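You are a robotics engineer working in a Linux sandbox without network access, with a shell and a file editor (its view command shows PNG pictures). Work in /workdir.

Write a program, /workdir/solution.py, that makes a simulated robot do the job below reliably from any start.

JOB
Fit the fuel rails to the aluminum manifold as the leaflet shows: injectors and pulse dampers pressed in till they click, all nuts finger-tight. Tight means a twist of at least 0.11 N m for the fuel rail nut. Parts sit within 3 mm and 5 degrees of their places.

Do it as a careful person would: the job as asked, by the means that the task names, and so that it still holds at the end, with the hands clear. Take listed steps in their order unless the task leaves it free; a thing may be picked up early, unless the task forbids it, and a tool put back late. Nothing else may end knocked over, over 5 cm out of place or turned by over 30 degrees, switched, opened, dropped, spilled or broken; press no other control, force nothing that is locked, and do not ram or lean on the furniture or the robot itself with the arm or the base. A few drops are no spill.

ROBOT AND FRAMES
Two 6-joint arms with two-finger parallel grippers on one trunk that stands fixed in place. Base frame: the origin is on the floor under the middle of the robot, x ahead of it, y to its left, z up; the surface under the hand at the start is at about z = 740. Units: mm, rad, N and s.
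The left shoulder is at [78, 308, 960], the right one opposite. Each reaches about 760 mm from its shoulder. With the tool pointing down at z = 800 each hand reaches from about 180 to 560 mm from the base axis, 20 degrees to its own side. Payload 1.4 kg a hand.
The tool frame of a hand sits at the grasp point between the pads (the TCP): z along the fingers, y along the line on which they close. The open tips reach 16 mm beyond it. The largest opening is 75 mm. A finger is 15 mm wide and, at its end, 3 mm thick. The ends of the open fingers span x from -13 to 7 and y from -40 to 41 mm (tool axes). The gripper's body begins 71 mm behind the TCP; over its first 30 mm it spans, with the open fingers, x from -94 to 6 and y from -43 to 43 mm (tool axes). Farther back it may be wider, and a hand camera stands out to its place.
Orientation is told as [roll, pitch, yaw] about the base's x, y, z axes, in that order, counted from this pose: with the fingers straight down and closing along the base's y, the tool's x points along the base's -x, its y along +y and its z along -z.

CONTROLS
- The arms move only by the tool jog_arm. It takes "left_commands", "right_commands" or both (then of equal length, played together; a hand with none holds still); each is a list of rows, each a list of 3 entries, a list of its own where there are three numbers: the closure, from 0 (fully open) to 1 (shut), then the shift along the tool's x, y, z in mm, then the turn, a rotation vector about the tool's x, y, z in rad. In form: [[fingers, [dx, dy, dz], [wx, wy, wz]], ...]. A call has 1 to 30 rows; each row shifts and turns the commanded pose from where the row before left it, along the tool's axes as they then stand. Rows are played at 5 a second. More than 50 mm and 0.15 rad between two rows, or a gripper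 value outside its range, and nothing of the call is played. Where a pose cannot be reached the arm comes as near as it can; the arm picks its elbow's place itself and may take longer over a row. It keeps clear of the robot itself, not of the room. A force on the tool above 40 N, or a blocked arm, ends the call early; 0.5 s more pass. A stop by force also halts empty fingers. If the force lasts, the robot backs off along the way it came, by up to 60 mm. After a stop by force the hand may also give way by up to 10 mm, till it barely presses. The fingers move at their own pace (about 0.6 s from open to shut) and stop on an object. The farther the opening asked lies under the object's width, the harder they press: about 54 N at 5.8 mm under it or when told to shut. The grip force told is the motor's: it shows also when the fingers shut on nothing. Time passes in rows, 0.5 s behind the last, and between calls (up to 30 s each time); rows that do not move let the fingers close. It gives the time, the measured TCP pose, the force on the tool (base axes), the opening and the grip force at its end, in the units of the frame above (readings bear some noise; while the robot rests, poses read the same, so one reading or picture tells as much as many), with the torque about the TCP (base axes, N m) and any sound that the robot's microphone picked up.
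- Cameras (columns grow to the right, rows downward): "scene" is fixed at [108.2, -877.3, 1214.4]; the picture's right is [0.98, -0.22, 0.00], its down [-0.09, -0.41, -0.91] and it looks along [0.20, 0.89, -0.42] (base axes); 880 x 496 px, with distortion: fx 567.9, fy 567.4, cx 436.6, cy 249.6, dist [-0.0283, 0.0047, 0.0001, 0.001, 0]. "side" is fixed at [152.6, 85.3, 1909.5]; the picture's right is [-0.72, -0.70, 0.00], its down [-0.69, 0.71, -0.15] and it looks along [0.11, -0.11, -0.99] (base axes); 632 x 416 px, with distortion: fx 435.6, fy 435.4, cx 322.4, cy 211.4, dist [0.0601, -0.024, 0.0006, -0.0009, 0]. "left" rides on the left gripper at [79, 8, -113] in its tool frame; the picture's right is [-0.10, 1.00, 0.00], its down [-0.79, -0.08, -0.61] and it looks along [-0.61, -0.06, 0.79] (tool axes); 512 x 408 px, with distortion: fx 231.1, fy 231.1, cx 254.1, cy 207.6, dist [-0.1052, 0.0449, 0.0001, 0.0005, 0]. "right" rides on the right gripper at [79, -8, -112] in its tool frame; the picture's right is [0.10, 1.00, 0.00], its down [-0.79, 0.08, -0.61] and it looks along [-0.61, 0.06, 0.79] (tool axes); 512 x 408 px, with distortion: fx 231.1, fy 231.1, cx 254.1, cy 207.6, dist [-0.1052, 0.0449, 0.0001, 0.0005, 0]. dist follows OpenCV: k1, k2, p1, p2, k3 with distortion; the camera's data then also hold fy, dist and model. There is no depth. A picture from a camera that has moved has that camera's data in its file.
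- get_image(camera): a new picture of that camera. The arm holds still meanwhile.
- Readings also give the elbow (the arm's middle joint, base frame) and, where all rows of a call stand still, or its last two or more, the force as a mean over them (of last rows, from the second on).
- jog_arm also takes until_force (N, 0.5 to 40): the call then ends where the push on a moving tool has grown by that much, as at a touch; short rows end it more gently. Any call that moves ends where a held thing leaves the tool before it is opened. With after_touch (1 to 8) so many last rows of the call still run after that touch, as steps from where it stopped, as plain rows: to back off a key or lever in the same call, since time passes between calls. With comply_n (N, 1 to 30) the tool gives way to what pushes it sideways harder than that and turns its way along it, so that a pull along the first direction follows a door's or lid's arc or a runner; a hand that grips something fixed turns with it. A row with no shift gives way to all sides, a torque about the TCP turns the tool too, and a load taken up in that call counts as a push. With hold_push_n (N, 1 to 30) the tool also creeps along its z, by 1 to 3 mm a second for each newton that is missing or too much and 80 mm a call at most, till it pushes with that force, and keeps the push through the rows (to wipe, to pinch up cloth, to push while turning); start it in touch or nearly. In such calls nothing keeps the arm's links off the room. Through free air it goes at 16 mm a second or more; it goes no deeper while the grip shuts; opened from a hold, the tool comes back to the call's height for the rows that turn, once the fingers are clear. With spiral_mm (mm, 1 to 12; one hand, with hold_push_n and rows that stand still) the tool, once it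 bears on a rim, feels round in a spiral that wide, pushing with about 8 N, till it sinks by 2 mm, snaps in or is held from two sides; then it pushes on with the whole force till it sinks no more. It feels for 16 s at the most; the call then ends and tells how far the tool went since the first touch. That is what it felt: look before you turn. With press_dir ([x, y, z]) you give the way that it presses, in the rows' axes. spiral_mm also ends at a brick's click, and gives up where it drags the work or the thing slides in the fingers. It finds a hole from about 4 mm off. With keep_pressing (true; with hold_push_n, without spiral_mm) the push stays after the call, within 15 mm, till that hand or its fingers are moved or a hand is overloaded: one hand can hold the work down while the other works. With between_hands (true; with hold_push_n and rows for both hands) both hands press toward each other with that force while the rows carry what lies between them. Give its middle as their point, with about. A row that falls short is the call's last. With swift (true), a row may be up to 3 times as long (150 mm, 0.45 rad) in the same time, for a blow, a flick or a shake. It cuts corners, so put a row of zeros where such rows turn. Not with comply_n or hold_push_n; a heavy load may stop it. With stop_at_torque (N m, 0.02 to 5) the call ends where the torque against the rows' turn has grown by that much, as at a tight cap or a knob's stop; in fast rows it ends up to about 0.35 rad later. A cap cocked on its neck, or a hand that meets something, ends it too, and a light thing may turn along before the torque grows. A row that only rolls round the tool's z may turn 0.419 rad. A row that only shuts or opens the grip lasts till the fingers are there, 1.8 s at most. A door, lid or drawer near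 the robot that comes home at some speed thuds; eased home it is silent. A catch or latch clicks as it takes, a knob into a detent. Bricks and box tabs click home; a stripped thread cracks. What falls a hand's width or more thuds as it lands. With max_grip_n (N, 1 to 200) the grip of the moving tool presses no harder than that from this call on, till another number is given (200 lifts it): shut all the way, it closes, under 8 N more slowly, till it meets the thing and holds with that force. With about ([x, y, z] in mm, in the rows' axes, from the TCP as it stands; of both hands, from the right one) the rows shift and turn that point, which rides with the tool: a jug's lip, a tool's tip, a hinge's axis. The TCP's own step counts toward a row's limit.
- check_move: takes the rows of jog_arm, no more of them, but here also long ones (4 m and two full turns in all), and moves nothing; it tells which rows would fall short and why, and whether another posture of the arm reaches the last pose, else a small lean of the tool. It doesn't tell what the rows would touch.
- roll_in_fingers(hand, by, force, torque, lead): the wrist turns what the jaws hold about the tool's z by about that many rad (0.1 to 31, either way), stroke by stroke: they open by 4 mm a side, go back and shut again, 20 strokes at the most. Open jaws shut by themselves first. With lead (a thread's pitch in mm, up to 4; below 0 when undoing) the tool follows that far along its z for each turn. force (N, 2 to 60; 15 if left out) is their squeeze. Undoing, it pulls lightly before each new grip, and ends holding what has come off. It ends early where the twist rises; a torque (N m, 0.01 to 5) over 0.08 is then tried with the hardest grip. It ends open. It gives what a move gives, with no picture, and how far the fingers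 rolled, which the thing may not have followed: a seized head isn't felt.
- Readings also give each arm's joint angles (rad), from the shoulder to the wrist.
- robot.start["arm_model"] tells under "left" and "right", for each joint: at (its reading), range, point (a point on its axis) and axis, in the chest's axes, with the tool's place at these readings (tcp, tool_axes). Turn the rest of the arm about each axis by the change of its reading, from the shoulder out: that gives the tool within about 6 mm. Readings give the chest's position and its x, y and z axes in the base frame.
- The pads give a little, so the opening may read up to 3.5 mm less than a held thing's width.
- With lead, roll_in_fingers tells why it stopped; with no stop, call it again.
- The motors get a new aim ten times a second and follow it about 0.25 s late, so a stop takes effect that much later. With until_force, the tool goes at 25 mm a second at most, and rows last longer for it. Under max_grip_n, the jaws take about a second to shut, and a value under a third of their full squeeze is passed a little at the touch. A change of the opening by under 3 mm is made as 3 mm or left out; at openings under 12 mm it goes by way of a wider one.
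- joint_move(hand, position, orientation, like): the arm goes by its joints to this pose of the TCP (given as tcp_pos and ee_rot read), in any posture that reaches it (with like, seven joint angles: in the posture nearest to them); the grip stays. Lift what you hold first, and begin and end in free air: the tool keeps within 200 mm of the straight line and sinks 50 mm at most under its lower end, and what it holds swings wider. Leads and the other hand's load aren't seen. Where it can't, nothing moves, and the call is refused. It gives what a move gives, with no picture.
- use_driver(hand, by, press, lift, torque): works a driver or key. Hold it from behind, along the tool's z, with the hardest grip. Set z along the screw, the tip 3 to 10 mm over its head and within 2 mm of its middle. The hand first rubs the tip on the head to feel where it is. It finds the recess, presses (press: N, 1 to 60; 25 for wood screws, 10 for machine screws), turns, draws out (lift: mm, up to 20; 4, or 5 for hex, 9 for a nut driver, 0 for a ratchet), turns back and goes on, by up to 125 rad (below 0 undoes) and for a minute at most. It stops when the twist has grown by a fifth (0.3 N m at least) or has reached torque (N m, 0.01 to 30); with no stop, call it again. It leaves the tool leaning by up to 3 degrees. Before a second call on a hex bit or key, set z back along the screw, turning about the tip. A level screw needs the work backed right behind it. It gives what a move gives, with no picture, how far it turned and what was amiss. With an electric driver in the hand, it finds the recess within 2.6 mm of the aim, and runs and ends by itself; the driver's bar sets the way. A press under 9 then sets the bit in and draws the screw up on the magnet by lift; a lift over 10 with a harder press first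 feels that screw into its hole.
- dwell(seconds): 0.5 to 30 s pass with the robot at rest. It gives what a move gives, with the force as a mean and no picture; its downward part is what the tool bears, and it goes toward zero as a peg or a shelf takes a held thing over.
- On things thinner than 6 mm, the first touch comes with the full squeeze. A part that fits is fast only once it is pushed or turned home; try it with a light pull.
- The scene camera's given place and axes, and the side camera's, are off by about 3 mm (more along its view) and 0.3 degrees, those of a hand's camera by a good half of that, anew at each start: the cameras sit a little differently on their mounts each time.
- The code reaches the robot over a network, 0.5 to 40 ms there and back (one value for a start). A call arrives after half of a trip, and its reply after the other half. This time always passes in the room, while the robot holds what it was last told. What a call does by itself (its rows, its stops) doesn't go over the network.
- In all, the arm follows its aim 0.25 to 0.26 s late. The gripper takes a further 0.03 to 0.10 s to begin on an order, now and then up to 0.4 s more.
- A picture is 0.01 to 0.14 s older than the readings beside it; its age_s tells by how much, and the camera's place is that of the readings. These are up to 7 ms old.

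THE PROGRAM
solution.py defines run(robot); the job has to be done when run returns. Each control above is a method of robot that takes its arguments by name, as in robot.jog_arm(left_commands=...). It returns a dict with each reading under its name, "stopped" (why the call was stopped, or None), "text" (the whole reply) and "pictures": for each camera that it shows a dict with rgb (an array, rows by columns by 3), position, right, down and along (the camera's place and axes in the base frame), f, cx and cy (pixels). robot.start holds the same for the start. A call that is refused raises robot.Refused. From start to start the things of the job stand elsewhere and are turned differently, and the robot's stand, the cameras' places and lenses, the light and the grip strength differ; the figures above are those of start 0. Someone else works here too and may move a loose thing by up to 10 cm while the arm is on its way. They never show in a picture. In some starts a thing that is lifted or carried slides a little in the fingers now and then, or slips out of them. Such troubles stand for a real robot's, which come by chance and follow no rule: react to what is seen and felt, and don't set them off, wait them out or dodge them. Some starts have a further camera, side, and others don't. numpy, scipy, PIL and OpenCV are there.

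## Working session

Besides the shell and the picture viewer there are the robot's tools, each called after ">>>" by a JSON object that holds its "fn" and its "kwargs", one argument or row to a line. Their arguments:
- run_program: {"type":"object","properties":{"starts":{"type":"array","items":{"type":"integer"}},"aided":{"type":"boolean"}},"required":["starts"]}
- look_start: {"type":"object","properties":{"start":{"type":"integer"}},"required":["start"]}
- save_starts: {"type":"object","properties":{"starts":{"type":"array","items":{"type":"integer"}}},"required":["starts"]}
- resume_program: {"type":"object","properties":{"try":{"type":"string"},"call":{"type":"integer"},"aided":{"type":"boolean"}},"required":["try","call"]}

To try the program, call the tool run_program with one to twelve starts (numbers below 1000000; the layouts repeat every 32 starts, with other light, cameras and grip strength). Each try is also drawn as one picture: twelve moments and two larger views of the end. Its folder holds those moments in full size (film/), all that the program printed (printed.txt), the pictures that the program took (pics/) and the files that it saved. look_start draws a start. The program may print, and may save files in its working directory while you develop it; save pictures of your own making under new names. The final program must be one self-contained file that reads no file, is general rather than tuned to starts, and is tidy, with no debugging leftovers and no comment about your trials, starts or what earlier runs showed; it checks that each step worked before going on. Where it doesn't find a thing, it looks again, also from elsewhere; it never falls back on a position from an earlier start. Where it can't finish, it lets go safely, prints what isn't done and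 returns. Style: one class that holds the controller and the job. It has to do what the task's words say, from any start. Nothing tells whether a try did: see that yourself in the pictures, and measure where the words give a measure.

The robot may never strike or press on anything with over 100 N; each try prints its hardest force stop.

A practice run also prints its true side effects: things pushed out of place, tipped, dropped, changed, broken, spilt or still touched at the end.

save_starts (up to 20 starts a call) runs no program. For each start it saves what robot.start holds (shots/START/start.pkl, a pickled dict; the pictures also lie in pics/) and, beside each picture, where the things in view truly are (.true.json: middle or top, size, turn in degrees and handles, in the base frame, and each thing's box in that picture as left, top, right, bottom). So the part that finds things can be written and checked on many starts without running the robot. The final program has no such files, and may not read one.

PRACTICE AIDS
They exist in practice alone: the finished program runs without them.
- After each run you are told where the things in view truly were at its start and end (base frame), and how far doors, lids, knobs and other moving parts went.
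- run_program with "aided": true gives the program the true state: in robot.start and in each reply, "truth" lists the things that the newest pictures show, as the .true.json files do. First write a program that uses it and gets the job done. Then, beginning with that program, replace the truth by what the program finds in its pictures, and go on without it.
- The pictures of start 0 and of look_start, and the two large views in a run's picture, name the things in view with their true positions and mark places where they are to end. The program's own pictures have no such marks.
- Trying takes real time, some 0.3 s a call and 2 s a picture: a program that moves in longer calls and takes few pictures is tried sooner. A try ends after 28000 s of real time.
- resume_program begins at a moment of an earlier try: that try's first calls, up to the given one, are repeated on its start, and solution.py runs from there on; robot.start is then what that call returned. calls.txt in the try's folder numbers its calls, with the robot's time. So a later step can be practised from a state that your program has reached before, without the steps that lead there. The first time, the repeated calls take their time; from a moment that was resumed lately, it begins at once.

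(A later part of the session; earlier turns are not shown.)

```bash
cd /workdir; cat src/h_hand.py
```

```text
    # ----- Handling -----

    def stations(self, part):
        """The sites where a part can be set down to be taken anew."""
        kind, scene = part.kind, self.scene(without=[part])
        cells = np.array([(x, y, BENCH + 10.0) for x in range(230, 620, 15) for y in range(-540, 541, 15)])
        room = clearance(cells, scene, 90) - kind.shape.radius
        out = np.linalg.norm(cells[:, None, :2] - [shoulder(side)[:2] for side in SIDES.values()], axis=2)
        merit = np.minimum(room, 45) / 15 - np.abs(out.min(1) - 350) / 80 + 1.5 * (out.max(1) < 560)
        merit = np.where(room > 16, merit, -np.inf)
        sites = []
        for _ in range(3 if kind.name == "rail" else 9):
            if np.isinf(merit.max()):
                break
            spot = cells[merit.argmax()]
            merit[np.linalg.norm(cells - spot, axis=1) < 75] = -np.inf
            for rest, toll in zip(kind.rests, kind.tolls):
                T = resting(kind, rest, BENCH)
                T = shift(*-apply(T, kind.shape.middle)[:2], 0) @ T
                sites += [site(shift(*spot[:2], 0) @ yaw @ T, toll=toll)
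                          for yaw in SPINS[:1 if kind.round and abs(rest[2]) > 0.9 else None:2]]
        for T in self.sockets(kind) if kind.name == "injector" else ():
            if clearance(apply(T, [(0, 0, 30)]), scene, 30)[0] > 10:
                sites += [site(T @ yaw, COLLAR, 1.0, RACK) for yaw in SPINS[::2]]
        return sites

    def depth_of(self, part):
        """How far a loose part has to be lifted to be out of the hole that it stands in."""
        point = apply(part.pose, part.kind.shape.corners)
        point = point[point[:, 2].argmin()]
        return max(max(self.levels_at(point, 0)) - point[2], 0.0)

    def plan(self, part, seat, arm=None, makeshift=False):
        """The cost and the holds that bring a part to a seat, from where it lies or from the hand of an arm."""
        sites = [site(part.pose, self.depth_of(part), shunned=part.shunned),
                 site(self.manifold @ seat.place, seat.depth, anchor=seat, shunned=seat.shunned)]
        scene, more, held = self.scene(without=[part]), [], None
        if arm:
            held = int(arm is self.arms[1])
            more = [Record(tools=[arm.grasp], widths=[arm.opening], demerits=[0.0], plays=[min(PLAY, WIDEST - arm.opening)])]
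        elif makeshift:
            more = makeshift_grasps(self.arms, part, sites[0].depth, scene, self.random)
        cost, holds = plan_moves(self.arms, part.kind, sites, scene, more, held)
        if cost > (5 if arm else 9):
            cost, holds = plan_moves(self.arms, part.kind, sites + self.stations(part), scene, more, held)
        return cost, holds

    def confirm(self, part, view):
        """Refines a resting part's pose from a near picture, and gives the small move that it made."""
        kind, T, scene = part.kind, part.pose, self.scene(without=[part])
        found = fit([view], kind.shape, T, resting_prior(T), scene, (10, 7, 5, 3, 2, 2), most=300)
        merit = found.score * paint_shown(view, kind, found.pose, scene)[1]
        old, new = apply(T, kind.shape.middle), apply(found.pose, kind.shape.middle)
        log("   confirm", kind.name, round(merit, 2), round(found.score, 2), new - old)
        DEBUG.append((view, kind, found))
        if merit < 0.33 and not (self.doubt(part, view) and part.kind is kind and
                                 clearance(apply(part.pose, kind.spots), [(kind.shape, found.pose)]).max() < 1):
            raise Mishap("the part isn't where it was")
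        twist = swing(T[:3, 2], found.pose[:3, 2]) if kind.round else found.pose @ inverse(T)
        yaw = 0 if kind.round and abs(T[2, 2]) > 0.9 else turn_of(twist)[2]
        move = shift(new - old) @ turn(yaw * Z, old)
        part.pose = move @ T
        return move

    def measure_grasp(self, arm, view, doubt=1.0):
        """Finds how the held part sits in the fingers; gives whether it is seen there."""
        kind, tool = arm.held.kind, view.pose @ inverse(true_mount(arm))
        T = tool @ inverse(arm.grasp if doubt > 1 else arm.first_grasp)
        spread = np.array([2.5 * doubt, 0.7, 2.5 * doubt, 0.03, 0.1 * doubt, 0.03])
        prior = stiffness(spread[:3], spread[3:], tool[:3, :3])
        own = T[:3, 2] if kind.name == "injector" else T[:3, 0] * (kind.name == "rail")
        turns = np.linalg.inv(prior[3:, 3:]) + np.outer(own, own) * (0.1 * doubt) ** 2
        prior[3:, 3:] = np.linalg.inv(turns)
        prior, best = pivoted(prior, tool[:3, 3] - T[:3, 3]), None
        for attempt in range(8):
            step = self.random.normal(0, 1.5 * spread) * (attempt > 0)
            guess = tool @ shift(step[:3]) @ turn(step[3:]) @ inverse(arm.grasp)
            found = fit([view], kind.shape, guess, prior, self.scene(), (8, 5, 3, 2, 2), mean=T, most=300)
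            best = found if best is None or found.score > best.score else best
            if best.score > 0.55:
                break
        change = inverse(arm.grasp) @ inverse(best.pose) @ tool
        log("   grasp", attempt, round(best.score, 2), round(best.count), change[:3, 3], turn_of(change) * 57)
        DEBUG.append((view, kind, best))
        seen = best.score > 0.3 or best.score > 0.15 and np.linalg.norm(difference(best.pose, T) * [1, 1, 1, 30, 30, 30]) < 2
        if seen:
            arm.grasp = inverse(best.pose) @ tool
            if np.linalg.norm(difference(best.pose, T) * [1, 1, 1, 50, 50, 50]) > 3:
                arm.first_grasp = arm.grasp
        return seen

    def face(self, hold):
        """Brings the open hand before a part that it is to take, and gives the picture from there."""
        hold.arm.closure = 1 - (hold.width + hold.play) / WIDEST
        self.go(hold.arm, readings_for(hold.arm, hold.pose @ hold.grasp @ shift(0, 0, -STAND_OFF)))
        return self.look(hold.arm)

    def close_on(self, part, hold, target):
        """Comes in to the target and shuts the fingers on the part."""
        arm = hold.arm
        arm.way_out = lambda: self.let_go(hold)
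        self.glide(arm, target @ shift(0, 0, -0.8 * STAND_OFF), target @ shift(0, 0, -16))
        self.settle(arm, target, -8 * target[:3, 2], 1.1)
        miss = (inverse(target) @ self.tool(arm))[:3, 3]
        self.grip(arm, 0, max_grip_n=200)
        log("   shut", round(arm.opening, 1), round(hold.width, 1), miss)
        if not -5 < arm.opening - hold.width < 2.5:
            part.worth = 0.1
            raise Mishap("the fingers didn't meet the part as they should")
        arm.held, arm.grasp = part, hold.grasp @ shift(miss[0], 0, miss[2])

    def take(self, part, hold):
        """Picks a part up as planned."""
        arm, target = hold.arm, hold.pose @ hold.grasp
        part.shunned.append((arm, target))
        view = self.face(hold)
        if shown(view, apply(part.pose, part.kind.spots), self.scene(without=[part])).mean() > 0.2:
            target = self.confirm(part, view) @ target
        self.close_on(part, hold, target)
        arm.source, arm.taken_at, arm.first_grasp, arm.tries, arm.way_out = hold, self.tool(arm), arm.grasp, 0, None
        self.glide(arm, shift(0, 0, hold.site.depth + HOVER) @ self.tool(arm))
        self.measure_grasp(arm, self.look(arm))

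    def doubt(self, part, view):
        """Gives whether a picture shows a listed part anew; if it doesn't, the part has to be looked for."""
        part.worth = 0.1
        self.notice(view)
        shown_anew = part.worth > 0.1
        if not shown_anew and self.listed(part) and not self.inspect(part):
            self.leads.append(apply(part.pose, part.kind.shape.middle))
        return shown_anew

    def let_go(self, hold):
        """Opens the fingers and draws them back."""
        arm, tool = hold.arm, self.tool(hold.arm)
        if arm.held:
            arm.held.pose, arm.held = tool @ inverse(arm.grasp), None
        arm.way_out = None
        self.grip(arm, hold.width + hold.play)
        self.glide(arm, tool @ shift(0, 0, -STAND_OFF))

    def put_back(self, arm):
        """Returns the held part to where it was taken."""
        part, hold = arm.held, arm.source
        self.go(arm, readings_for(arm, shift(0, 0, hold.site.depth + HOVER) @ arm.taken_at))
        self.settle(arm, shift(0, 0, hold.site.depth + 3) @ arm.taken_at, 6 * Z)
        self.glide(arm, arm.taken_at, speed=0.15)
        self.let_go(hold)
        self.doubt(part, self.look(arm))

    def lose(self, arm):
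        """Notes that the held part has fallen, and where to look for it."""
        part, arm.held = arm.held, None
        if part.seat is None:
            self.leads.append(apply(self.tool(arm) @ inverse(arm.grasp), part.kind.shape.middle))
            self.forget(part)

    def anchor_seen(self, view, anchor):
        """How the picture shows the manifold or the board that a site belongs to moved from its listed pose."""
        if anchor is None:
            return np.eye(4)
        shape, T = next(((board.shape, T) for board, T in self.boards if board is anchor), (MANIFOLD, self.manifold))
        scene = [thing for thing in self.scene() if thing[0] is not shape] + self.loads()
        tilt = 0.01 if shape is MANIFOLD else 0.003
        found = fit([view], shape, T, stiffness([4, 4, 2], [tilt, tilt, 0.01]), scene, (8, 5, 3, 2, 2), most=900)
        if found.score < 0.45:
            wider = fit([view], shape, T, stiffness([15, 15, 2], [tilt, tilt, 0.06]), scene, (24, 16, 10, 6, 4, 3, 2, 2))
            found = max(found, wider, key=lambda found: found.score)
        log("   anchor", round(found.score, 2), round(found.count), difference(found.pose, T) * [1, 1, 1, 57, 57, 57])
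        DEBUG.append((view, Record(shape=shape, name="anchor"), found))
        if found.score < (0.35 if shape is MANIFOLD else 0.2):
            if found.count < 25:
                return np.eye(4)
            self.remedy = self.seek_manifold if shape is MANIFOLD else self.survey
            raise Mishap("the place for the part isn't where it was")
        if found.score > 0.45 and np.linalg.norm(difference(found.pose, T) * [1, 1, 0, 0, 0, 120]) > 6:
            if shape is MANIFOLD:
                self.move_manifold(found.pose)
            self.boards = [(board, levelled(found.pose) if board is anchor else U) for board, U in self.boards]
            raise Mishap("the place for the part has moved")
        return found.pose @ inverse(T)

    def sight(self, hold):
        """Measures the held part and its site in one picture; gives the pose that the part is to take."""
        arm = hold.arm
        view = self.look(arm)
        move = self.anchor_seen(view, hold.site.anchor)
        if not (self.measure_grasp(arm, view) or self.measure_grasp(arm, view, 2.5)):
            raise Mishap("the part isn't seen in the fingers")
        return move @ hold.pose

    def offset(self, arm, place):
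        """How far the held part's foot stands from a place."""
        return (self.tool(arm) @ inverse(arm.grasp) - place)[:3, 3]

    def rise(self, arm, place, height):
        """Lifts the hand straight up till its part would be so high over a place."""
        self.glide(arm, shift(0, 0, max(height - self.offset(arm, place)[2], 1)) @ self.tool(arm))

    def hover(self, hold):
        """Carries the held part to just above its site, and gives the pose that it is to take there."""
        arm, height = hold.arm, hold.site.depth + HOVER
        self.go(arm, readings_for(arm, shift(0, 0, height) @ hold.pose @ arm.grasp))
        place = self.sight(hold)
        arm.way_out = lambda: self.rise(arm, place, height)
        return place

    def wriggle(self, arm, goal, down, aside):
        """Bears down on the held part and urges it round in a circle, so that its chamfers can guide it.

        A rail is also rocked about the line of its tabs.
        """
        foot, ways = inverse(arm.grasp)[:3, 3], np.vstack([np.zeros(3), SPINS[::3, :3, 0], SPINS[:6:3, :3, 0], np.zeros((2, 3))])
        rock = 0.05 * ways[:, 1] * (arm.held.kind.name == "rail")
        goals = [goal @ inverse(arm.grasp) @ turn(angle * X, np.array([0, -24, 29.6])) @ arm.grasp for angle in rock]
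        self.bear(arm, goals, aside * ways - down * Z, foot)

    def enter_mouth(self, arm, place, aim, depth):
        """Tries to let the held part down into the mouth of its site; gives whether it went in."""
        inside = depth - (6.5 if arm.held.kind.name == "rail" else 5)
        self.glide(arm, shift(0, 0, inside - 3) @ aim, speed=0.1)
        log("   feel", self.offset(arm, place) - depth * Z, arm.force)
        if inside - 0.5 < self.offset(arm, place)[2] < depth - 1.5:
            self.glide(arm, shift(0, 0, inside - 6.5) @ aim, speed=0.1)
            log("      deeper", self.offset(arm, place) - depth * Z, arm.force)
        for aside in (2.5, 4.0) if arm.held.kind.name != "injector" else ():
            if self.offset(arm, place)[2] > inside - 0.5 and np.hypot(*self.offset(arm, place)[:2]) < 4:
                self.wriggle(arm, shift(0, 0, depth - 3) @ aim, 5, aside)
                log("      wriggle", self.offset(arm, place) - depth * Z, arm.force)
        off = self.offset(arm, place)
        return off[2] < inside and np.hypot(*off[:2]) < 6

    def pecks(self, arm, place):
        """Shifts from a place at which to try one after another."""
        ahead = unit((place[:3, 3] - (place @ arm.grasp @ arm.mount)[:3, 3]) * [1, 1, 0])
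        return [shift(along * ahead + across * np.cross(Z, ahead)) for along, across in PECKS]

    def lower(self, hold, place, bottom=-1.5):
        """Feels the held part into the mouth of its site, here and there, and lets it down as far as it goes freely."""
        arm, depth = hold.arm, hold.site.depth
        for peck in self.pecks(arm, place) if depth else ():
            aim = peck @ place @ arm.grasp
            aim = self.settle(arm, shift(0, 0, depth + 3) @ aim, 6 * Z, 0.7, inverse(arm.grasp)[:3, 3]) @ aim
            if self.enter_mouth(arm, place, aim, depth):
                break
            self.rise(arm, place, depth + 7)
        else:
            if depth:
                raise Mishap("the part doesn't go in")
        here = self.tool(arm) if depth else place @ arm.grasp
        for height in (24, 11, bottom) if depth > 30 else (bottom,):
            self.glide(arm, shift(0, 0, height + (place @ arm.grasp - here)[2, 3]) @ here, speed=0.15)
            if self.offset(arm, place)[2] > height + 4:
                break
        log("   down", difference(self.tool(arm) @ inverse(arm.grasp), place) * [1, 1, 1, 57, 57, 57], arm.force)

    def press(self, arm, place, most):
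        """Pushes the held part down, harder and harder till it clicks, and eases off; gives how high it stayed."""
        here, foot, clicks = self.tool(arm), inverse(arm.grasp)[:3, 3], self.clicks
        for low in np.arange(0, most, 8.0):
            self.bear(arm, [here] * 4, np.outer(low + np.array([3, 6, 8, 8]), -Z), foot)
            height = self.offset(arm, place)[2]
< truncated lines 264-312 >
...orce)
        raise Mishap("the rail doesn't sit on the injectors")

    def start_nut(self, hold):
        """Sets a nut on the tip of its stud and turns it till the thread has caught it."""
        arm, place = hold.arm, self.manifold @ hold.site.anchor.place
        start, width, _ = self.stroke_of(arm, place, arm.grasp, self.scene())
        if width < 0.5:
            raise Mishap("the nut can't be turned in this grasp")
        hold.pose = place @ spin(2, start)
        place = self.hover(hold)
        for peck in self.pecks(arm, place):
            aim = peck @ place @ arm.grasp
            aim = self.settle(arm, shift(0, 0, 4) @ aim, 6 * Z, 0.7, inverse(arm.grasp)[:3, 3]) @ aim
            self.glide(arm, shift(0, 0, -3) @ aim, speed=0.1)
            self.glide(arm, *[place @ spin(2, -yaw) @ arm.grasp for yaw in np.linspace(0, width, 8)[1:]], speed=0.6, push=4.0)
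            if self.holds_fast(arm):
                return False
            self.rise(arm, place, 9)
            self.glide(arm, *[shift(0, 0, 9) @ place @ spin(2, -yaw) @ arm.grasp for yaw in np.linspace(width, 0, 8)], speed=1.0)
        raise Mishap("the nut doesn't catch on its stud")

    def press_damper(self, hold):
        """Feels a damper into its port and presses it in."""
        place, clicks = self.hover(hold), self.clicks
        self.lower(hold, place)
        if self.clicks == clicks:
            self.click_in(hold.arm, place)
        return True

    def install(self, hold):
        """Puts the held part into its seat; each way of doing so gives whether the seat is then done."""
        arm, part, seat = hold.arm, hold.arm.held, hold.site.anchor
        seat.shunned.append((arm, hold.pose @ arm.grasp))
        seat.done = {"injector": self.stand_injector, "spacer": self.slip_spacer_on, "rail": self.seat_rail,
                     "nut": self.start_nut, "damper": self.press_damper}[part.kind.name](hold)
        part.pose, part.seat, seat.part, seat.shunned, arm.held = self.manifold @ seat.place, seat, part, [], None
        self.let_go(hold)

    def leave(self, hold):
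        """Sets the held part down at a station."""
        part, place = hold.arm.held, self.hover(hold)
        self.lower(hold, place)
        self.let_go(hold)
        part.pose, part.shunned = place, []

    def vacate(self, seat):
        """Notes that a part has left its seat, and where to look for it."""
        self.forget(seat.part)
        self.leads.append(seat.part.pose[:3, 3])
        seat.part, seat.shunned = None, []

    # ----- Aligning and pressing the injectors -----

    def sight_injector(self, seat):
        """Looks down on an injector that stands in its bore, and gives by how much its connector is turned."""
        part, place = seat.part, self.manifold @ seat.place
        view = self.look_at(part, apply(place, (6, 0, 45)), (140, 190),
                            lambda ways: 5 * np.abs(ways @ self.manifold[:3, 0]) + 2 * (1 - ways[:, 2]),
                            sorted(self.arms, key=lambda arm: np.linalg.norm(arm.tool[:3, 3] - place[:3, 3])))
        if not view:
            raise Mishap("the injector can't be seen from above")
        place, scene = self.anchor_seen(view, seat) @ place, self.scene(without=[part])
        found = max((fit([view], part.kind.shape, place @ shift(0, 0, 2) @ spin(2, yaw), stiffness([0.8, 0.8, 1.5], [0.04, 0.04, 0.3]),
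                         scene, (6, 4, 3, 2, 2), most=400) for yaw in np.linspace(-0.6, 0.6, 7)), key=lambda found: found.score)
        error = heading((inverse(place) @ found.pose)[:3, 0])
        log("   injector", round(found.score, 2), difference(found.pose, place) * [1, 1, 1, 57, 57, 57], unit(view.pose[:3, 3] - place[:3, 3] - 45 * Z))
        DEBUG.append((view, part.kind, found))
        if found.score * paint_shown(view, part.kind, found.pose, scene)[1] < 0.15:
            self.vacate(seat)
            raise Mishap("the injector isn't in its bore")
        return error

    def press_injector(self, seat):
        """Takes a standing injector anew, turns its connector the right way and presses it in."""
        error, part, place = self.sight_injector(seat), seat.part, self.manifold @ seat.place
        part.pose = place @ shift(0, 0, 2) @ spin(2, error)
        sites = [site(part.pose), site(place, anchor=seat, shunned=seat.shunned, width=ACROSS_PLUG)]
        holds = plan_moves(self.arms, part.kind, sites, self.scene(without=[part]))[1]
        if not holds:
            part.seat, seat.part = None, None
            raise Mishap("the injector can't be pressed as it stands")
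        hold, arm = holds[0], holds[0].arm
        log("PRESS", tell(hold))
        seat.shunned.append((arm, place @ hold.grasp))
        move = self.anchor_seen(self.face(hold), seat)
        self.close_on(part, hold, move @ hold.pose @ hold.grasp)
        for _ in range(3):
            here = self.tool(arm)
            error = heading((inverse(move @ place) @ here @ inverse(arm.grasp))[:3, 0])
            log("   yaw", np.degrees(error).round(1))
            if abs(error) > 0.012:
                self.glide(arm, *[turn(-share * error * Z, apply(here @ inverse(arm.grasp), 0 * Z)) @ here for share in (0.5, 1)])
        self.click_in(arm, move @ place)
        part.pose, seat.done, arm.held = place, True, None
        self.let_go(hold)

    # ----- Tightening -----

    def stroke_of(self, arm, place, grasp, scene):
        """The widest turn of the hand about a nut's axis: the heading that it starts from, its width and its strain."""
        yaws = np.radians(np.arange(0, 360, 5))
        angles = readings_for(arm, np.array([shift(0, 0, up) @ place for up in (0, 25)])[:, None] @ spin(2, yaws) @ grasp)
        free = (slack(arm, angles) > 0.035).all(0) & (angles[0, :, 2] > -1.05)
        if free.any():
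            free[free] = room_for(arm, angles[0, free], scene, NUT_GAP, horizon=4) > 1
        runs = [list(rows) for able, rows in itertools.groupby(range(144), lambda k: free[k % 72]) if able]
        rows = np.array(max(runs, key=len, default=[0]))
        steps = min(len(rows) - 1, 36)
        steps -= steps % 12 if steps >= 12 else 0
        strains = np.convolve(np.nan_to_num(strain(arm, angles[0, rows % 72])), np.ones(steps + 1) / (steps + 1), "valid")
        return np.radians(5 * rows[strains.argmin() + steps]), np.radians(5 * steps), strains.min()

    def plan_strokes(self, seat):
        """The best way to turn the nut of a seat."""
        place = self.manifold @ shift(*seat.place[:2, 3], TAB_TOP)
        scene, ways = self.scene(without=[seat.part]), []
        for arm, grasp in itertools.product(self.arms, TURNING_GRASPS):
            start, width, demerit = self.stroke_of(arm, place, grasp, scene)
            demerit += 0.5 * np.arccos(-grasp[2, 2]) + sum(np.exp(-((grasp - T)[:3, :3] ** 2).sum() / 0.05)
                                                           for other, T in seat.shunned if other is arm)
            if width > 0.6:
                ways.append((demerit + 3 / width, Record(arm=arm, grasp=grasp, start=start, width=width)))
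        if not ways:
            raise Mishap("no hand can turn the nut")
        return min(ways, key=lambda way: way[0])[1]

    def sight_nut(self, arm, seat):
        """The pose of a nut on its stud as the hand's camera sees it, in the manifold's axes' heading."""
        nut, view = seat.part, self.look(arm)
        move = self.anchor_seen(view, seat)
        scene, fits = self.scene(without=[nut]), []
        for height in np.linspace(TAB_TOP, seat.place[2, 3], 4):
            T = move @ self.manifold @ shift(*seat.place[:2, 3], height)
            fits.append(fit([view], ROUND_NUT, T, stiffness([0.8, 0.8, 3], 0.01), scene, (4, 3, 2, 2), most=200))
        found = max(fits, key=lambda found: found.score)
        spots = apply(found.pose, nut.kind.spots)
        spots = spots[shown(view, spots, scene)]
        brass = showing(view, "brass", project(view, spots[None])).mean() if len(spots) > 8 else 1.0
        height = apply(inverse(move @ self.manifold), found.pose[:3, 3])[2]
        log("   nut", round(found.score, 2), round(brass, 2), round(height - TAB_TOP, 1))
        DEBUG.append((view, Record(shape=ROUND_NUT, name="nut"), found))
        if brass < 0.3:
            self.vacate(seat)
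            raise Mishap("the nut isn't on its stud")
        nut.pose = self.manifold @ shift(*seat.place[:2, 3], np.clip(height, TAB_TOP, seat.place[2, 3]))
        return move @ nut.pose

    def tighten(self, seat):
        """Runs a nut down its stud, stroke by stroke, till it is so tight that the fingers ride up its corners."""
        way = self.plan_strokes(seat)
        arm, end, firm = way.arm, way.start - way.width, 0
        log("STROKES", arm.name, np.degrees([way.start, way.width, np.arcsin(way.grasp[2, 0])]))
        seat.shunned.append((arm, way.grasp))
        place, turned = seat.part.pose, np.inf

        def at(yaw, up=0.0):
            return shift(0, 0, up) @ place @ spin(2, yaw) @ way.grasp

        def back_off():
            self.grip(arm, NUT_GAP, max_grip_n=200)
            self.glide(arm, shift(0, 0, 22) @ self.tool(arm))

        arm.closure = 1 - NUT_GAP / WIDEST
        self.go(arm, readings_for(arm, at(way.start, 22)))
        arm.way_out = back_off
        for stroke in range(int(70 / max(way.width, 1.0))):
            if turned > 8:
                place, turned = self.sight_nut(arm, seat), 0.0
            left = (seat.part.pose[2, 3] - BENCH - TAB_TOP) - turned * PITCH / (2 * np.pi)
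            miss = (at(way.start) - self.tool(arm))[:3, 3]
            if np.linalg.norm(miss) > 1.8:
                self.settle(arm, at(way.start), 4 * Z, 1.2)
            self.grip(arm, 0, max_grip_n=NUT_GRIP)
            if not 10 < arm.opening < 15.8:
                raise Mishap("the fingers didn't meet the nut as they should")
            openings, drop = [arm.opening], min(way.width * PITCH / (2 * np.pi), max(left, 0))
            yaws = np.linspace(way.start, end, int(np.ceil(way.width / 0.36)) + 1)
            for leg in [yaws[1:]] if left > 1.3 else yaws[1:, None]:
                self.glide(arm, *[at(yaw, -drop * (way.start - yaw) / way.width) for yaw in leg], speed=0.8,
                           push=3.0 * (left > 6.5))
                openings.append(arm.opening)
                if left <= 1.3 and arm.opening > min(openings) + 0.55:
                    firm += 1
                    break
            log("   stroke", stroke, round(left, 1), miss, np.array(openings), arm.moment[2])
            if firm == 2:
                break
            self.grip(arm, NUT_GAP)
            place, turned = shift(0, 0, -drop) @ place, turned + way.width
            self.glide(arm, *[at(yaw) for yaw in yaws[yaws > leg[-1]][::-1]], speed=1.0)
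            self.learn_lag(arm, readings_for(arm, at(way.start - 0.2)))
        arm.way_out = None
        back_off()
        self.sight_nut(arm, seat)
        if firm < 2 or seat.part.pose[2, 3] - BENCH - TAB_TOP > 2:
            raise Mishap("the nut isn't tight")
        seat.done = True

    # ----- The steps of the leaflet -----

    def fetch(self, kind, seat):
        """Picks up the part that is best brought to a seat."""
        if self.leads or not self.loose(kind):
            self.search(kind)
        for part in self.loose(kind):
            if part.worth < (0.45 if kind.paint == "brass" else 0.15) and not part.seen_from.any():
                self.inspect(part)
        for makeshift in (False, True, True):
            plans = [(self.plan(part, seat, makeshift=makeshift), part) for part in self.loose(kind)]
            plans = [(cost + 3 * len(part.shunned), holds, part) for (cost, holds), part in plans if holds]
            if plans:
                cost, holds, part = min(plans, key=lambda plan: plan[0])
                log("PLAN", kind.name, np.array([plan[0] for plan in plans]), " | ".join(map(tell, holds)))
                if len(part.shunned) >= 4:
                    self.forget(part)
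                    raise Mishap("the part can't be picked up")
                return self.take(part, holds[0])
        for part in self.loose(kind):
            self.inspect(part)
        self.search(kind)
        raise Mishap("no part is within reach")

    def deliver(self, arm, seat):
        """Brings the held part to its seat, or to the next station on its way there."""
        cost, holds = self.plan(arm.held, seat, arm)
        log("PLAN", round(cost, 1), " | ".join(map(tell, holds)))
        arm.tries += 1
        if not holds or arm.tries > 3:
            self.put_back(arm)
        elif len(holds) == 1:
            self.install(holds[0])
        else:
            self.leave(holds[0])

    def fill(self, kind, seat):
        """Works at a seat till it is done, going on from wherever a mishap leaves things."""
        for _ in range(24):
            if self.reply["clock"] > PATIENCE:
                raise Mishap("time is up")
            arm = next((arm for arm in self.arms if arm.held), None)
            if self.remedy:
                self.remedy = None if self.attempt(self.remedy) else self.remedy
            elif arm:
                self.attempt(self.deliver, arm, seat)
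            elif seat.part:
                self.attempt(self.tighten if kind.name == "nut" else self.press_injector, seat)
            else:
                self.attempt(self.fetch, kind, seat)
            if seat.done:
                log("DONE", kind.name)
                return
        raise Mishap(self.trouble)

    def get_bearings(self):
        """Finds the manifold, learns the arms' errors by it, and finds all else on the bench."""
        views = self.fixed_views(fresh=False)
        for arm in self.arms:
            self.fit_mount(arm)
        if not self.find_manifold(views):
            self.seek_manifold()
        self.fixtures = [(wedge(420), self.manifold @ shift(140, 0, 0))]
        for arm in self.arms:
            views += self.calibrate(arm)[::2]
            if len(arm.sightings) < 4:
                raise Mishap("the manifold isn't seen from the hands")
        self.find_leaflet(views)
        self.survey()

    def assemble(self):
        self.get_bearings()
        HOOK[0](self, "bearings")
        for name, row in self.seats.items():
            for seat in row:
                self.fill(self.kinds[name], seat)
            HOOK[0](self, name)

    def run(self):
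        """Does the job as far as it can be done, and ends with the hands empty and clear."""
        if not self.attempt(self.assemble):
            left = {name: sum(not seat.done for seat in row) for name, row in self.seats.items()}
            print(f"Not done ({self.trouble}):", ", ".join(f"{count} x {name}" for name, count in left.items() if count))
        for arm in self.arms:
            if arm.held:
                self.attempt(self.put_back, arm)
            self.attempt(self.park, arm)


def run(robot):
    Job(robot).run()
```

```bash
cd /workdir; sed -n 256,316p src/h_hand.py; cat src/f_plan.py
```

```text
        log("   down", difference(self.tool(arm) @ inverse(arm.grasp), place) * [1, 1, 1, 57, 57, 57], arm.force)

    def press(self, arm, place, most):
        """Pushes the held part down, harder and harder till it clicks, and eases off; gives how high it stayed."""
        here, foot, clicks = self.tool(arm), inverse(arm.grasp)[:3, 3], self.clicks
        for low in np.arange(0, most, 8.0):
            self.bear(arm, [here] * 4, np.outer(low + np.array([3, 6, 8, 8]), -Z), foot)
            height = self.offset(arm, place)[2]
            log("   press", low + 8, round(height, 1), difference(self.tool(arm), here) * [1, 1, 1, 57, 57, 57], arm.force)
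            if self.clicks > clicks:
                break
        self.bear(arm, [here] * 4, np.outer([0.6 * low, 0.3 * low, 1, 1], -Z), foot)
        return height

    def holds_fast(self, arm):
        """Whether the held part withstands a light pull."""
        here, foot = self.tool(arm), inverse(arm.grasp)[:3, 3]
        self.bear(arm, [here] * 5, np.outer([2, 4, 6, 6, 6], Z), foot)
        risen = (self.tool(arm) - here)[2, 3]
        self.glide(arm, here, speed=0.15)
        log("   pull", risen)
        return risen < 4.5

    def click_in(self, arm, place):
        """Presses the held injector or damper in till it clicks."""
        clicks = self.clicks
        try:
            self.press(arm, place, 32)
        except Mishap:
            if not arm.held:
                raise
        if self.clicks == clicks and not (self.offset(arm, place)[2] < 3 and self.holds_fast(arm)):
            raise Mishap("the part doesn't click")

    def stand_injector(self, hold):
        """Stands an injector loosely in its bore; gives whether it has clicked in already."""
        clicks = self.clicks
        self.lower(hold, self.hover(hold), 2.0)
        return self.clicks > clicks

    def slip_spacer_on(self, hold):
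        """Guides a spacer down its stud; where it binds in the grip, it slides the rest of the way once let go."""
        place = self.hover(hold)
        self.lower(hold, place)
        if self.offset(hold.arm, place)[2] > hold.site.depth - 12:
            raise Mishap("the spacer doesn't go down")
        return True

    def seat_rail(self, hold):
        """Lets a rail down its studs and presses its cups onto the injectors."""
        arm, place = hold.arm, self.hover(hold)
        self.lower(hold, place)
        for allowed in (-0.5, 1.5, 3.0):
            if self.press(arm, place, 16) < allowed:
                return True
            self.wriggle(arm, self.tool(arm), 9, 4)
            log("      wriggle", self.offset(arm, place), arm.force)
        raise Mishap("the rail doesn't sit on the injectors")

    def start_nut(self, hold):
        """Sets a nut on the tip of its stud and turns it till the thread has caught it."""


# ---------------------------------------------------------------------------
# Planning: the cheapest chain of grasps and set-downs that takes a part to its seat
# ---------------------------------------------------------------------------

STAND_OFF = 30.0  # how far back along the fingers the hand comes from
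HOVER = 12.0     # how high a part hangs over the mouth of its place


def site(T, depth=0.0, toll=0.0, anchor=None, shunned=(), width=None):
    """A pose in which a part can be taken or left, with the width across which it is best held there.

    Shunned lists the arms and tool poses that failed there.
    """
    return Record(pose=T, depth=depth, toll=toll, anchor=anchor, shunned=shunned, width=width)


def strain(arm, angles):
    """The demerit of postures near a joint's limit or with the elbow nearly straight."""
    return 1.5 * np.exp(-np.maximum(slack(arm, angles), 0) / 0.06) + 2 * np.maximum(-0.6 - angles[..., 2], 0)


def approach_poses(tools, depth):
    """For each grasping tool pose: itself, the stand-off behind it, and two on its way up."""
    rises = np.zeros((2, len(tools), 4, 4))
    rises[..., 2, 3] = np.multiply.outer([0.5, 1.0], depth + HOVER + 4)
    return np.stack([tools, tools @ shift(0, 0, -STAND_OFF), *(tools + rises)])


def joined(*tables):
    """Records of arrays, end to end."""
    return Record(**{name: np.concatenate([getattr(table, name) for table in tables]) for name in vars(tables[0])})


def picked(table, rows):
    return Record(**{name: column[rows] for name, column in vars(table).items()})


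def makeshift_grasps(arms, part, depth, scene, random, count=40000):
    """Grasps drawn at random that reach a part in an awkward place, the best first."""
    kind, draw = part.kind, random.uniform
    long = int(kind.name != "rail") * 2
    low, high = kind.shape.corners[:, long].min(), kind.shape.corners[:, long].max()
    lines = spin(long, draw(-np.pi, np.pi, count))
    lines[:, :3, 3] = 22.7 * Z if kind.name == "rail" else 0
    lines[:, long, 3] = draw(low + 2, high - 2, count)
    if kind.name != "rail" and abs(part.pose[2, 2]) < 0.9:
        lines[::5] = shift(0, 0, (low + high) / 2) @ spin(0, np.pi / 2)
    bites = np.tile(np.eye(4), (count, 1, 1))
    bites[:, 0, 3], bites[:, 2, 3] = draw(-4, 5, count), np.minimum(draw(-13, -3, count), draw(-13, 3, count))
    tools = lines @ spin(1, draw(-np.pi, np.pi, count)) @ FINGERS_DOWN @ bites
    axes = part.pose[2, :3] @ tools[:, :3, :3]
    tools = tools[(axes[:, 2] < -0.38) & (np.abs(axes[:, 1]) < 0.7)]
    found = []
    for arm in arms:
        able = tools[slack(arm, readings_for(arm, part.pose @ tools, sag=False)) > 0]
        grasps = pinches(kind.pinched, able[:1500], kind.give)
        grasps.plays = np.minimum(draw(4.5, 11, len(grasps.plays)), WIDEST - grasps.widths)
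        angles = readings_for(arm, approach_poses(part.pose @ grasps.tools, np.full(len(grasps.plays), depth)))
        able = (slack(arm, angles) > 0).all(0)
        grasps, angles = picked(grasps, able), angles[:, able]
        if able.any():
            gap = room_for(arm, angles, scene, grasps.widths + grasps.plays, horizon=8).min(0)
            grasps.demerits += 1 + 12 / grasps.plays + 3 * (part.pose[2, :3] @ grasps.tools[:, :3, :3])[:, 1] ** 2
            cost = grasps.demerits + crowding(gap) + strain(arm, angles).max(0)
            found.append(picked(grasps, np.argsort(cost)[:min(np.isfinite(cost).sum(), 25)]))
    return found


def crowding(gap, least=0.3):
    """The demerit of a narrow gap."""
    return np.where(gap > least, 1.5 * np.exp(-np.maximum(gap, -9) / 2), np.inf)


def possible_holds(arms, kind, sites, grasps, free):
    """All ways of holding the part at each site that an arm can reach with the hand above the bench.

    The fingers close nearly level, but for the grasps that are marked as free.
    """
    poses = (np.array([s.pose for s in sites])[:, None] @ kind.twins).reshape(-1, 4, 4)
    ups = poses[:, 2, :3]
    slope = 0.78 if kind.name == "rail" else 0.02 if kind.round else 0.3
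    slope = np.where(np.isin(np.arange(len(poses)) // len(kind.twins), (0, 1)), max(slope, 0.14), slope)
    rows, grasp = np.nonzero((ups @ grasps[:, :3, 2].T < -0.38)
                             & (np.abs(ups @ grasps[:, :3, 1].T) < np.maximum(slope[:, None], 0.7 * free)))
    tools = poses[rows] @ grasps[grasp]
    edge = HAND_BALLS[np.abs(HAND_BALLS[:, 0] + 20) > 10]
    above = (tools[:, 2, ::2] @ edge[:, :3:2].T - edge[:, 3]).min(1) + tools[:, 2, 3] > BENCH + 0.5
    rows, grasp, tools = rows[above], grasp[above], tools[above]
    found = []
    for index, arm in enumerate(arms):
        angles = readings_for(arm, tools, sag=False)
        able = slack(arm, angles) > 0
        found.append((rows[able], grasp[able], np.full(able.sum(), index), strain(arm, angles[able]), angles[able, 2]))
    rows, grasp, arm, cost, elbow = map(np.concatenate, zip(*found))
    return Record(poses=poses, rows=rows, site=rows // len(kind.twins), grasp=grasp, arm=arm, cost=cost, elbow=elbow)


def plan_moves(arms, kind, sites, scene, more=(), held=None):
    """The cheapest way from sites[0] to sites[1], as a cost and a list of holds that take and leave in turn.

    More grasps than the usual may be given. With held, an arm's index, the way begins in that hand, in the last grasp.
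    """
    table = joined(kind.grasps, *more)
    grasps, widths, demerits = table.tools, table.widths, table.demerits
    h = possible_holds(arms, kind, sites, grasps, np.arange(len(grasps)) >= len(kind.grasps.tools))
    hold, depth = h.grasp * len(arms) + h.arm, np.array([s.depth for s in sites])[h.site]
    cost = h.cost + 1.5 + demerits[h.grasp] + np.array([s.toll for s in sites])[h.site] / 2
    if sites[1].width:
        cost += 4.0 * (h.site == 1) * (np.abs(widths[h.grasp] - sites[1].width) > 0.4)
    cost += (h.site == 1) * (16.0 if kind.name in ("nut", "damper") else 8.0) * np.maximum(-0.55 - h.elbow, 0)
    for index in (0, 1):
        for arm, tool in sites[index].shunned:
            rows = np.flatnonzero((h.site == index) & (h.arm == (arm is arms[1])))
            unlike = (((h.poses[h.rows[rows]] @ grasps[h.grasp[rows]] - tool)[:, :3] * [1, 1, 1, 0.02]) ** 2).sum((1, 2))
            cost[rows] += 3.0 * np.exp(-unlike / 0.3)
    present, held = (None, False) if held is None else ((len(grasps) - 1) * len(arms) + held, True)
    if held:
        cost[(h.site == 0) | ((h.grasp == len(grasps) - 1) & (hold != present))] = np.inf
    checked = np.isinf(cost)

    def distances(source, allowed, first_hold=None):
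        to_site, to_hold = np.full(len(sites), np.inf), np.full(len(grasps) * len(arms), np.inf)
        if first_hold is None:
            to_site[source] = 0
        else:
            to_hold[first_hold] = 0
        for _ in range(5):
            np.minimum.at(to_hold, hold, np.where(allowed, to_site[h.site] + cost, np.inf))
            np.minimum.at(to_site, h.site, to_hold[hold] + cost)
        return to_site, to_hold

    while True:
        (out_site, out_hold), (back_site, back_hold) = distances(0, h.site != 1, present), distances(1, h.site != 0)
        if np.isinf(out_site[1]):
            return np.inf, []
        taking, leaving = cost + back_hold[hold], cost + back_site[h.site]
        chain = [] if held else [np.argmin(np.where(h.site == 0, taking, np.inf))]
        while len(chain) < 1 or len(chain) % 2 != held or h.site[chain[-1]] != 1:
            if len(chain) % 2 != held:
                chain.append(np.argmin(np.where(hold == (hold[chain[-1]] if chain else present), leaving, np.inf)))
            else:
                chain.append(np.argmin(np.where(h.site == h.site[chain[-1]], taking, np.inf)))
        if checked[chain].all():
            return out_site[1], [Record(arm=arms[h.arm[k]], site=sites[h.site[k]], pose=h.poses[h.rows[k]],
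                                        grasp=grasps[h.grasp[k]], width=widths[h.grasp[k]],
                                        play=table.plays[h.grasp[k]]) for k in chain]
        through = np.where(checked, np.inf, np.minimum(out_site[h.site] + taking, out_hold[hold] + leaving))
        batch = np.union1d(np.argsort(through)[:120], chain)
        batch = batch[~checked[batch]]
        checked[batch] = True
        for index, arm in enumerate(arms):
            rows = batch[h.arm[batch] == index]
            angles = readings_for(arm, approach_poses(h.poses[h.rows[rows]] @ grasps[h.grasp[rows]], depth[rows]))
            able = (slack(arm, angles) > 0).all(0)
            cost[rows[~able]] = np.inf
            rows, angles = rows[able], angles[:, able]
            if len(rows):
                gap = room_for(arm, angles, scene, (widths + table.plays)[h.grasp[rows]], horizon=8).min(0)
                cost[rows] += crowding(gap, np.where(hold[rows] == present, -1.5, 0.3)) + 0.3 * strain(arm, angles[1:]).max(0)
                middle = apply(sites[0].pose, kind.shape.middle)
                sights = (true_frames(arm, angles[1])[:, 6] @ arm.mount)[:, :3, 3] - middle
                hidden = cast(middle, unit(sights), scene)[0] < np.linalg.norm(sights, axis=1)
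                cost[rows] += 6.0 * hidden * (h.site[rows] == 0)
```

```bash
cd /workdir; sed -n 1,300p src/g_job.py
```

```text
# ---------------------------------------------------------------------------
# The controller and the job
# ---------------------------------------------------------------------------

SAFE_HEIGHT = 105.0
PATIENCE = 6000.0  # seconds after which the job is given up
PECKS = [(0, 0), (1.6, 0), (-1.6, 0), (0, 1.4), (0, -1.4), (3, 0), (-3, 0)]  # along and across the line of sight
NUT_GAP = 28.0   # the opening of the fingers as they swing back round a nut
NUT_GRIP = 32.0  # with this squeeze the fingers ride up a nut's corners at about 0.3 N m
GAZE = unit([-0.33, 0.0, 0.94])
FINEST = np.array([0.0004, 0.0005, 0.0006, 0.001, 0.0015, 0.004])


def in_reach_steps(start, poses):
    """The poses, with others put between wherever a step is too long for one row."""
    steps = [start]
    for T in poses:
        last, step = steps[-1], difference(T, steps[-1])
        count = int(max(np.linalg.norm(step[:3]) / 49, np.linalg.norm(step[3:]) / 0.148)) + 1
        steps += [nudged(last, step * k / count) for k in range(1, count + 1)]
    return steps[1:]


class Mishap(Exception):
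    """A step that didn't go as planned."""


class Job:
    """Drives both arms and does the steps of the leaflet."""

    def __init__(self, robot):
        self.robot = robot
        self.random = np.random.default_rng(0)
        self.arms = [Record(name=name, side=side, mount=usual_mount(side), errors=USUAL_ERRORS.copy(),
                            expected=USUAL_ERRORS.copy(), mount_spread=ARM_SPREAD[24:], sightings=[], closure=0.0,
                            droop=np.zeros(6), friction=DEAD_BAND.copy(), held=None, tries=0, way_out=None,
                            doubt=45.0)
                     for name, side in SIDES.items()]
        self.kinds = part_kinds()
        self.seats = seats()
        self.manifold = None
        self.fixtures = []
        self.boards = []
        self.parts = []
        self.leads = []
        self.clicks = 0
        self.trouble = None
        self.remedy = None
        self.read(robot.start)
        for arm in self.arms:
            arm.command = arm.tool
            arm.bias = view_of(robot.start["pictures"][arm.name]).pose[:3, 3] - (arm.tool @ arm.mount)[:3, 3]

    # ----- Moving -----

    def read(self, reply):
        self.reply = reply
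        self.clicks += any(word in reply["text"].partition("heard:")[2] for word in ("snap", "click"))
        for arm in self.arms:
            if arm.name + "_tcp_pos" in reply:
                axes = Rotation.from_euler("xyz", reply[arm.name + "_ee_rot"]).as_matrix()
                arm.tool = pose(axes, reply[arm.name + "_tcp_pos"]) @ FINGERS_DOWN
                arm.angles = backward(arm.side, arm.tool)
                arm.force = np.array(reply[arm.name + "_force"])
                arm.moment = np.array(reply[arm.name + "_moment"])
                arm.opening = reply[arm.name + "_gripper_width"]

    def pull(self, arm):
        return np.nan_to_num(np.tanh((backward(arm.side, arm.command) - arm.angles) / 0.002))

    def posture(self, arm):
        return true_frames(arm, arm.angles, self.pull(arm))

    def tool(self, arm):
        return self.posture(arm)[6]

    def play(self, arm, commands, **options):
        """Plays commanded poses as rows."""
        for first in range(0, len(commands), 30):
            rows = []
            for T in commands[first:first + 30]:
                step = inverse(arm.command) @ T
                move, twist = step[:3, 3].round(1), turn_of(step).round(4)
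                rows.append([arm.closure, move.tolist(), twist.tolist()])
                arm.command = arm.command @ shift(move) @ turn(twist)
            self.read(self.robot.jog_arm(**{arm.name + "_commands": rows}, **options))
            stopped = self.reply["stopped"] or "out of reach" in self.reply["text"] and "out of reach"
            if stopped:
                self.anchor(arm)
                if arm.held and "left the tool" in stopped:
                    self.lose(arm)
                raise Mishap(stopped)

    def anchor(self, arm):
        """Makes the commanded pose known again."""
        T = arm.tool
        try:
            self.read(self.robot.joint_move(hand=arm.name, position=T[:3, 3].tolist(), orientation=Rotation.from_matrix(
                (T @ FINGERS_DOWN)[:3, :3]).as_euler("xyz").tolist()))
        except self.robot.Refused:
            self.read(self.robot.dwell(seconds=0.5))
        arm.command = T

    def follow(self, arm, path, speed=1.0, rest=1, push=0.0, **options):
        """Runs along joint readings with eased ends, leading the joints by their friction and their delay.

        With push, the tool bears down on what it touches with that force.
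        """
        path = np.vstack([arm.angles, path])
        effort = np.maximum(np.linalg.norm(np.diff(forward(arm.side, path)[:, :3, 3], axis=0), axis=1) / 44,
                            np.linalg.norm(np.diff(path, axis=0), axis=1) / 0.15)
        along = np.r_[0, np.cumsum(effort + 1e-9)]
        count = int(along[-1] / speed) + 1
        while True:
            pace = np.minimum(np.minimum(np.arange(1, count + 1), np.arange(count, 0, -1)), 3.0)
            share = np.r_[0, np.cumsum(pace) / pace.sum(), np.ones(rest)]
            angles = np.stack([np.interp(share * along[-1], along, column) for column in path.T], 1)
            steps, ways = np.diff(angles, axis=0), [np.zeros(6)]
            for step in steps:
                ways.append(np.where(np.abs(step) > 1e-4, np.sign(step), ways[-1]))
            chain = frames(arm.side, angles[1:])
            lead = joint_lag(arm, angles[1:], np.array(ways[1:]), torques(chain, chain[:, 6, :3, 3], -push * Z))
            ahead = np.vstack([steps[1:], np.zeros(6)])
            lead += 5 * JOINT_DELAY * np.sign(steps) * np.minimum(np.abs(steps), np.abs(ahead)) * (steps * ahead > 0)
            commands = forward(arm.side, angles[1:] + lead)
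            if len(in_reach_steps(commands[0], commands[1:])) < len(commands):
                break
            count += 1 + count // 12
        arm.ways = ways[-1]
        self.play(arm, in_reach_steps(arm.command, commands), **options)

    def learn_lag(self, arm, before):
        """After a move through free air, takes what the joints trail by as their droop and friction."""
        trail = np.nan_to_num(backward(arm.side, arm.command) - arm.angles)
        miss = np.clip(trail - joint_lag(arm, arm.angles, arm.ways), -0.008, 0.008)
        miss *= (arm.angles - before) * arm.ways > 0.0015
        arm.droop = arm.droop + 0.15 * miss
        arm.friction = np.clip(arm.friction + 0.07 * arm.ways * miss, 0.3 * DEAD_BAND, 2 * DEAD_BAND)

    def readings_along(self, arm, targets):
        """Joint readings along straight lines from the tool's true pose through the targets."""
        poses = [self.tool(arm)]
        for target in targets:
            start, step = poses[-1], difference(target, poses[-1])
            count = int(np.linalg.norm(step[:3]) / 8 + np.linalg.norm(step[3:]) / 0.05) + 1
            poses += [nudged(start, step * k / count) for k in range(1, count + 1)]
        angles = readings_for(arm, np.array(poses))
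        still = np.abs(angles - angles[0]).max(0) < FINEST
        return np.where(still, arm.angles, arm.angles + angles[1:] - angles[0]
                        + arm.errors[18:24] * (self.pull(arm) - np.sign(angles[-1] - angles[-2])))

    def glide(self, arm, *targets, speed=0.3, rest=1, **options):
        """Moves the tool along straight lines through these poses."""
        path = self.readings_along(arm, targets)
        if (slack(arm, path) < -0.025).any():
            raise Mishap("out of reach")
        self.follow(arm, path, speed, rest, **options)

    def settle(self, arm, target, back, tolerance=0.7, point=(0, 0, 0), tries=3):
        """Comes to a pose through free air from a step back, again and again till a point of the tool is near enough.

        Gives the shift by which the aim has to be led there.
        """
        aim = np.zeros(3)
        for attempt in range(tries):
            self.glide(arm, shift(aim + back) @ target, shift(aim) @ target)
            self.learn_lag(arm, readings_for(arm, shift(aim + back) @ target))
            miss = apply(target, point) - apply(self.tool(arm), point)
            if np.linalg.norm(miss - 0.7 * unit(back) * (unit(back) @ miss)) < tolerance * (1 + 0.15 * attempt):
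                break
            aim = np.clip(aim + 0.45 * miss, -3, 3)
        log("      settle", attempt + 1, miss)
        return shift(aim)

    def bear(self, arm, goals, forces, point=(0, 0, 0), **options):
        """Row by row, commands the tool to stand at the goals and push with the forces at one of its points."""
        angles = readings_for(arm, np.array(goals))
        chain = frames(arm.side, angles)
        load = torques(chain, chain[:, 6, :3] @ np.r_[point, 1], np.array(forces, float)[:, None])
        commands = forward(arm.side, angles + arm.errors[12:18] * load + joint_lag(arm, angles, 0.0, load))
        self.play(arm, in_reach_steps(arm.command, commands), **options)

    def grip(self, arm, opening, **options):
        arm.closure = float(np.clip(1 - opening / WIDEST, 0, 1))
        self.play(arm, [arm.command] * 2, **options)

    def scene(self, arm=None, without=()):
        """All that stands about, for an arm that has to keep clear of it."""
        things = [(TRUNK, np.eye(4)), *self.fixtures] + [(MANIFOLD, self.manifold)] * (self.manifold is not None)
        things += [(board.shape, T) for board, T in self.boards]
        things += [(part.kind.shape, part.pose) for part in self.parts
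                   if not any(part is other for other in (*without, *(a.held for a in self.arms)))]
        return things + (self.shapes_of(self.other(arm)) if arm else [])

    def other(self, arm):
        return self.arms[arm is self.arms[0]]

    def shapes_of(self, arm):
        chain = self.posture(arm)
        return hand_scene(chain[6], arm.opening) + [(shape, chain[k]) for k, shape in LINK_SHAPES]

    def room(self, arm, angles, scene):
        """The least clearance of an arm, with what it holds, in each of these postures."""
        load = np.zeros((0, 4))
        if arm.held:
            balls = arm.held.kind.balls
            load = np.c_[apply(inverse(arm.grasp), balls[:, :3]), balls[:, 3]]
        return room_for(arm, angles, scene, max(arm.opening, WIDEST * (1 - arm.closure)), load)

    def route(self, arm, goal, care):
        """A path of joint readings to the goal that keeps clear of everything, or None; care scales the margins."""
        scene, start = self.scene(arm), arm.angles
        wanted = min(care * (arm.doubt + 10), 28)
        ends = np.minimum(self.room(arm, np.array([start, goal]), scene) - 1, wanted)
        points = forward(arm.side, np.array([start, goal]))[:, :3, 3]

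        def leg(a, b):
            return np.linspace(a, b, int(np.abs((b - a) * [500, 500, 400, 240, 180, 100]).sum() / 22) + 2)[1:]

        def clear(a, b):
            path = leg(a, b)
            spots = forward(arm.side, path)[:, :3, 3]
            apart = np.linalg.norm(spots[:, None] - points, axis=2)
            apart = care * (apart + 60 * np.linalg.norm(path[:, None] - [start, goal], axis=2))
            high = spots[:, 2] >= np.minimum((points[:, 2] - 12 + 0.5 * apart).min(1), BENCH + SAFE_HEIGHT)
            return high.all() and (self.room(arm, path, scene) >= np.minimum((ends + 0.12 * apart).min(1), wanted)).all()

        def lifted(angles):
            T = forward(arm.side, angles)
            inward = unit((shoulder(arm.side) - T[:3, 3]) * [1, 1, 0]) * np.sign(angles[1])
            tries = backward(arm.side, np.array([shift(up * Z + back * inward) @ T for up in (70, 150) for back in (0, 50)]))
            return list(tries[slack(arm, tries) > 0])

        nodes = [start, goal, *lifted(start), *lifted(goal)]
        known = {}
        for _ in range(3):
            apart = np.linalg.norm((np.array(nodes)[:, None] - nodes) * [2, 2, 2, 1, 1, 1], axis=2) + 0.3
            while True:
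                for (i, j), free in known.items():
                    apart[i, j] = apart[j, i] = apart[i, j] if free else 0
                before = dijkstra(apart, indices=1, return_predecessors=True)[1]
                if before[0] < 0:
                    break
                order = [0]
                while order[-1] != 1:
                    order.append(before[order[-1]])
                for i, j in zip(order, order[1:]):
                    if not known.setdefault((i, j), (i, j) in known or clear(nodes[i], nodes[j])):
                        break
                else:
                    return np.vstack([leg(nodes[i], nodes[j]) for i, j in zip(order, order[1:])])
            for low, high, spread, count in ((-0.1, 1.1, 0.35, 5), (0, 0, 0.15, 2), (1, 1, 0.15, 2)):
                tries = start + self.random.uniform(low, high, (60, 1)) * (goal - start)
                tries += spread * self.random.normal(-np.eye(6)[1], 1, (60, 6))
                tries = tries[slack(arm, tries) > 0]
                if len(tries):
                    nodes += list(tries[np.argsort(-self.room(arm, tries, scene), kind="stable")[:count]])
        return None

    def travel(self, arm, goal):
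        """Goes to joint readings through free air."""
        if slack(arm, goal) < -0.05:
            raise Mishap("out of reach")
        path = next((path for path in (self.route(arm, goal, care) for care in (1, 0.5, 0.2)) if path is not None), None)
        if path is None:
            log("no route", arm.name, arm.angles, goal, self.room(arm, np.array([arm.angles, goal]), self.scene(arm)))
            raise Mishap("no clear way")
        self.follow(arm, path, rest=2)
        self.learn_lag(arm, path[max(len(path) - 4, 0)])

    def park(self, arm):
        goal = np.array([0.9 * arm.side, -0.1, 0.35, -0.5, 0, 0])
        if np.abs(arm.angles - goal).max() > 0.1:
            self.travel(arm, goal)

    def go(self, arm, goal):
        """Travels to joint readings, with the other arm out of the way."""
        self.park(self.other(arm))
        self.travel(arm, goal)

    def attempt(self, step, *arguments):
        """Does a step and gives whether it worked; after a mishap the hands back off from their work."""
        try:
            step(*arguments)
            return True
        except (Mishap, self.robot.Refused) as mishap:
            log("MISHAP", step.__name__, mishap)
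            self.trouble = mishap
        for arm in self.arms:
            way_out, arm.way_out = arm.way_out, None
            if way_out:
                self.attempt(way_out)
        return False

    # ----- Looking -----

    def look(self, arm):
        """A picture from the hand, placed by what is known of the arm's errors."""
```

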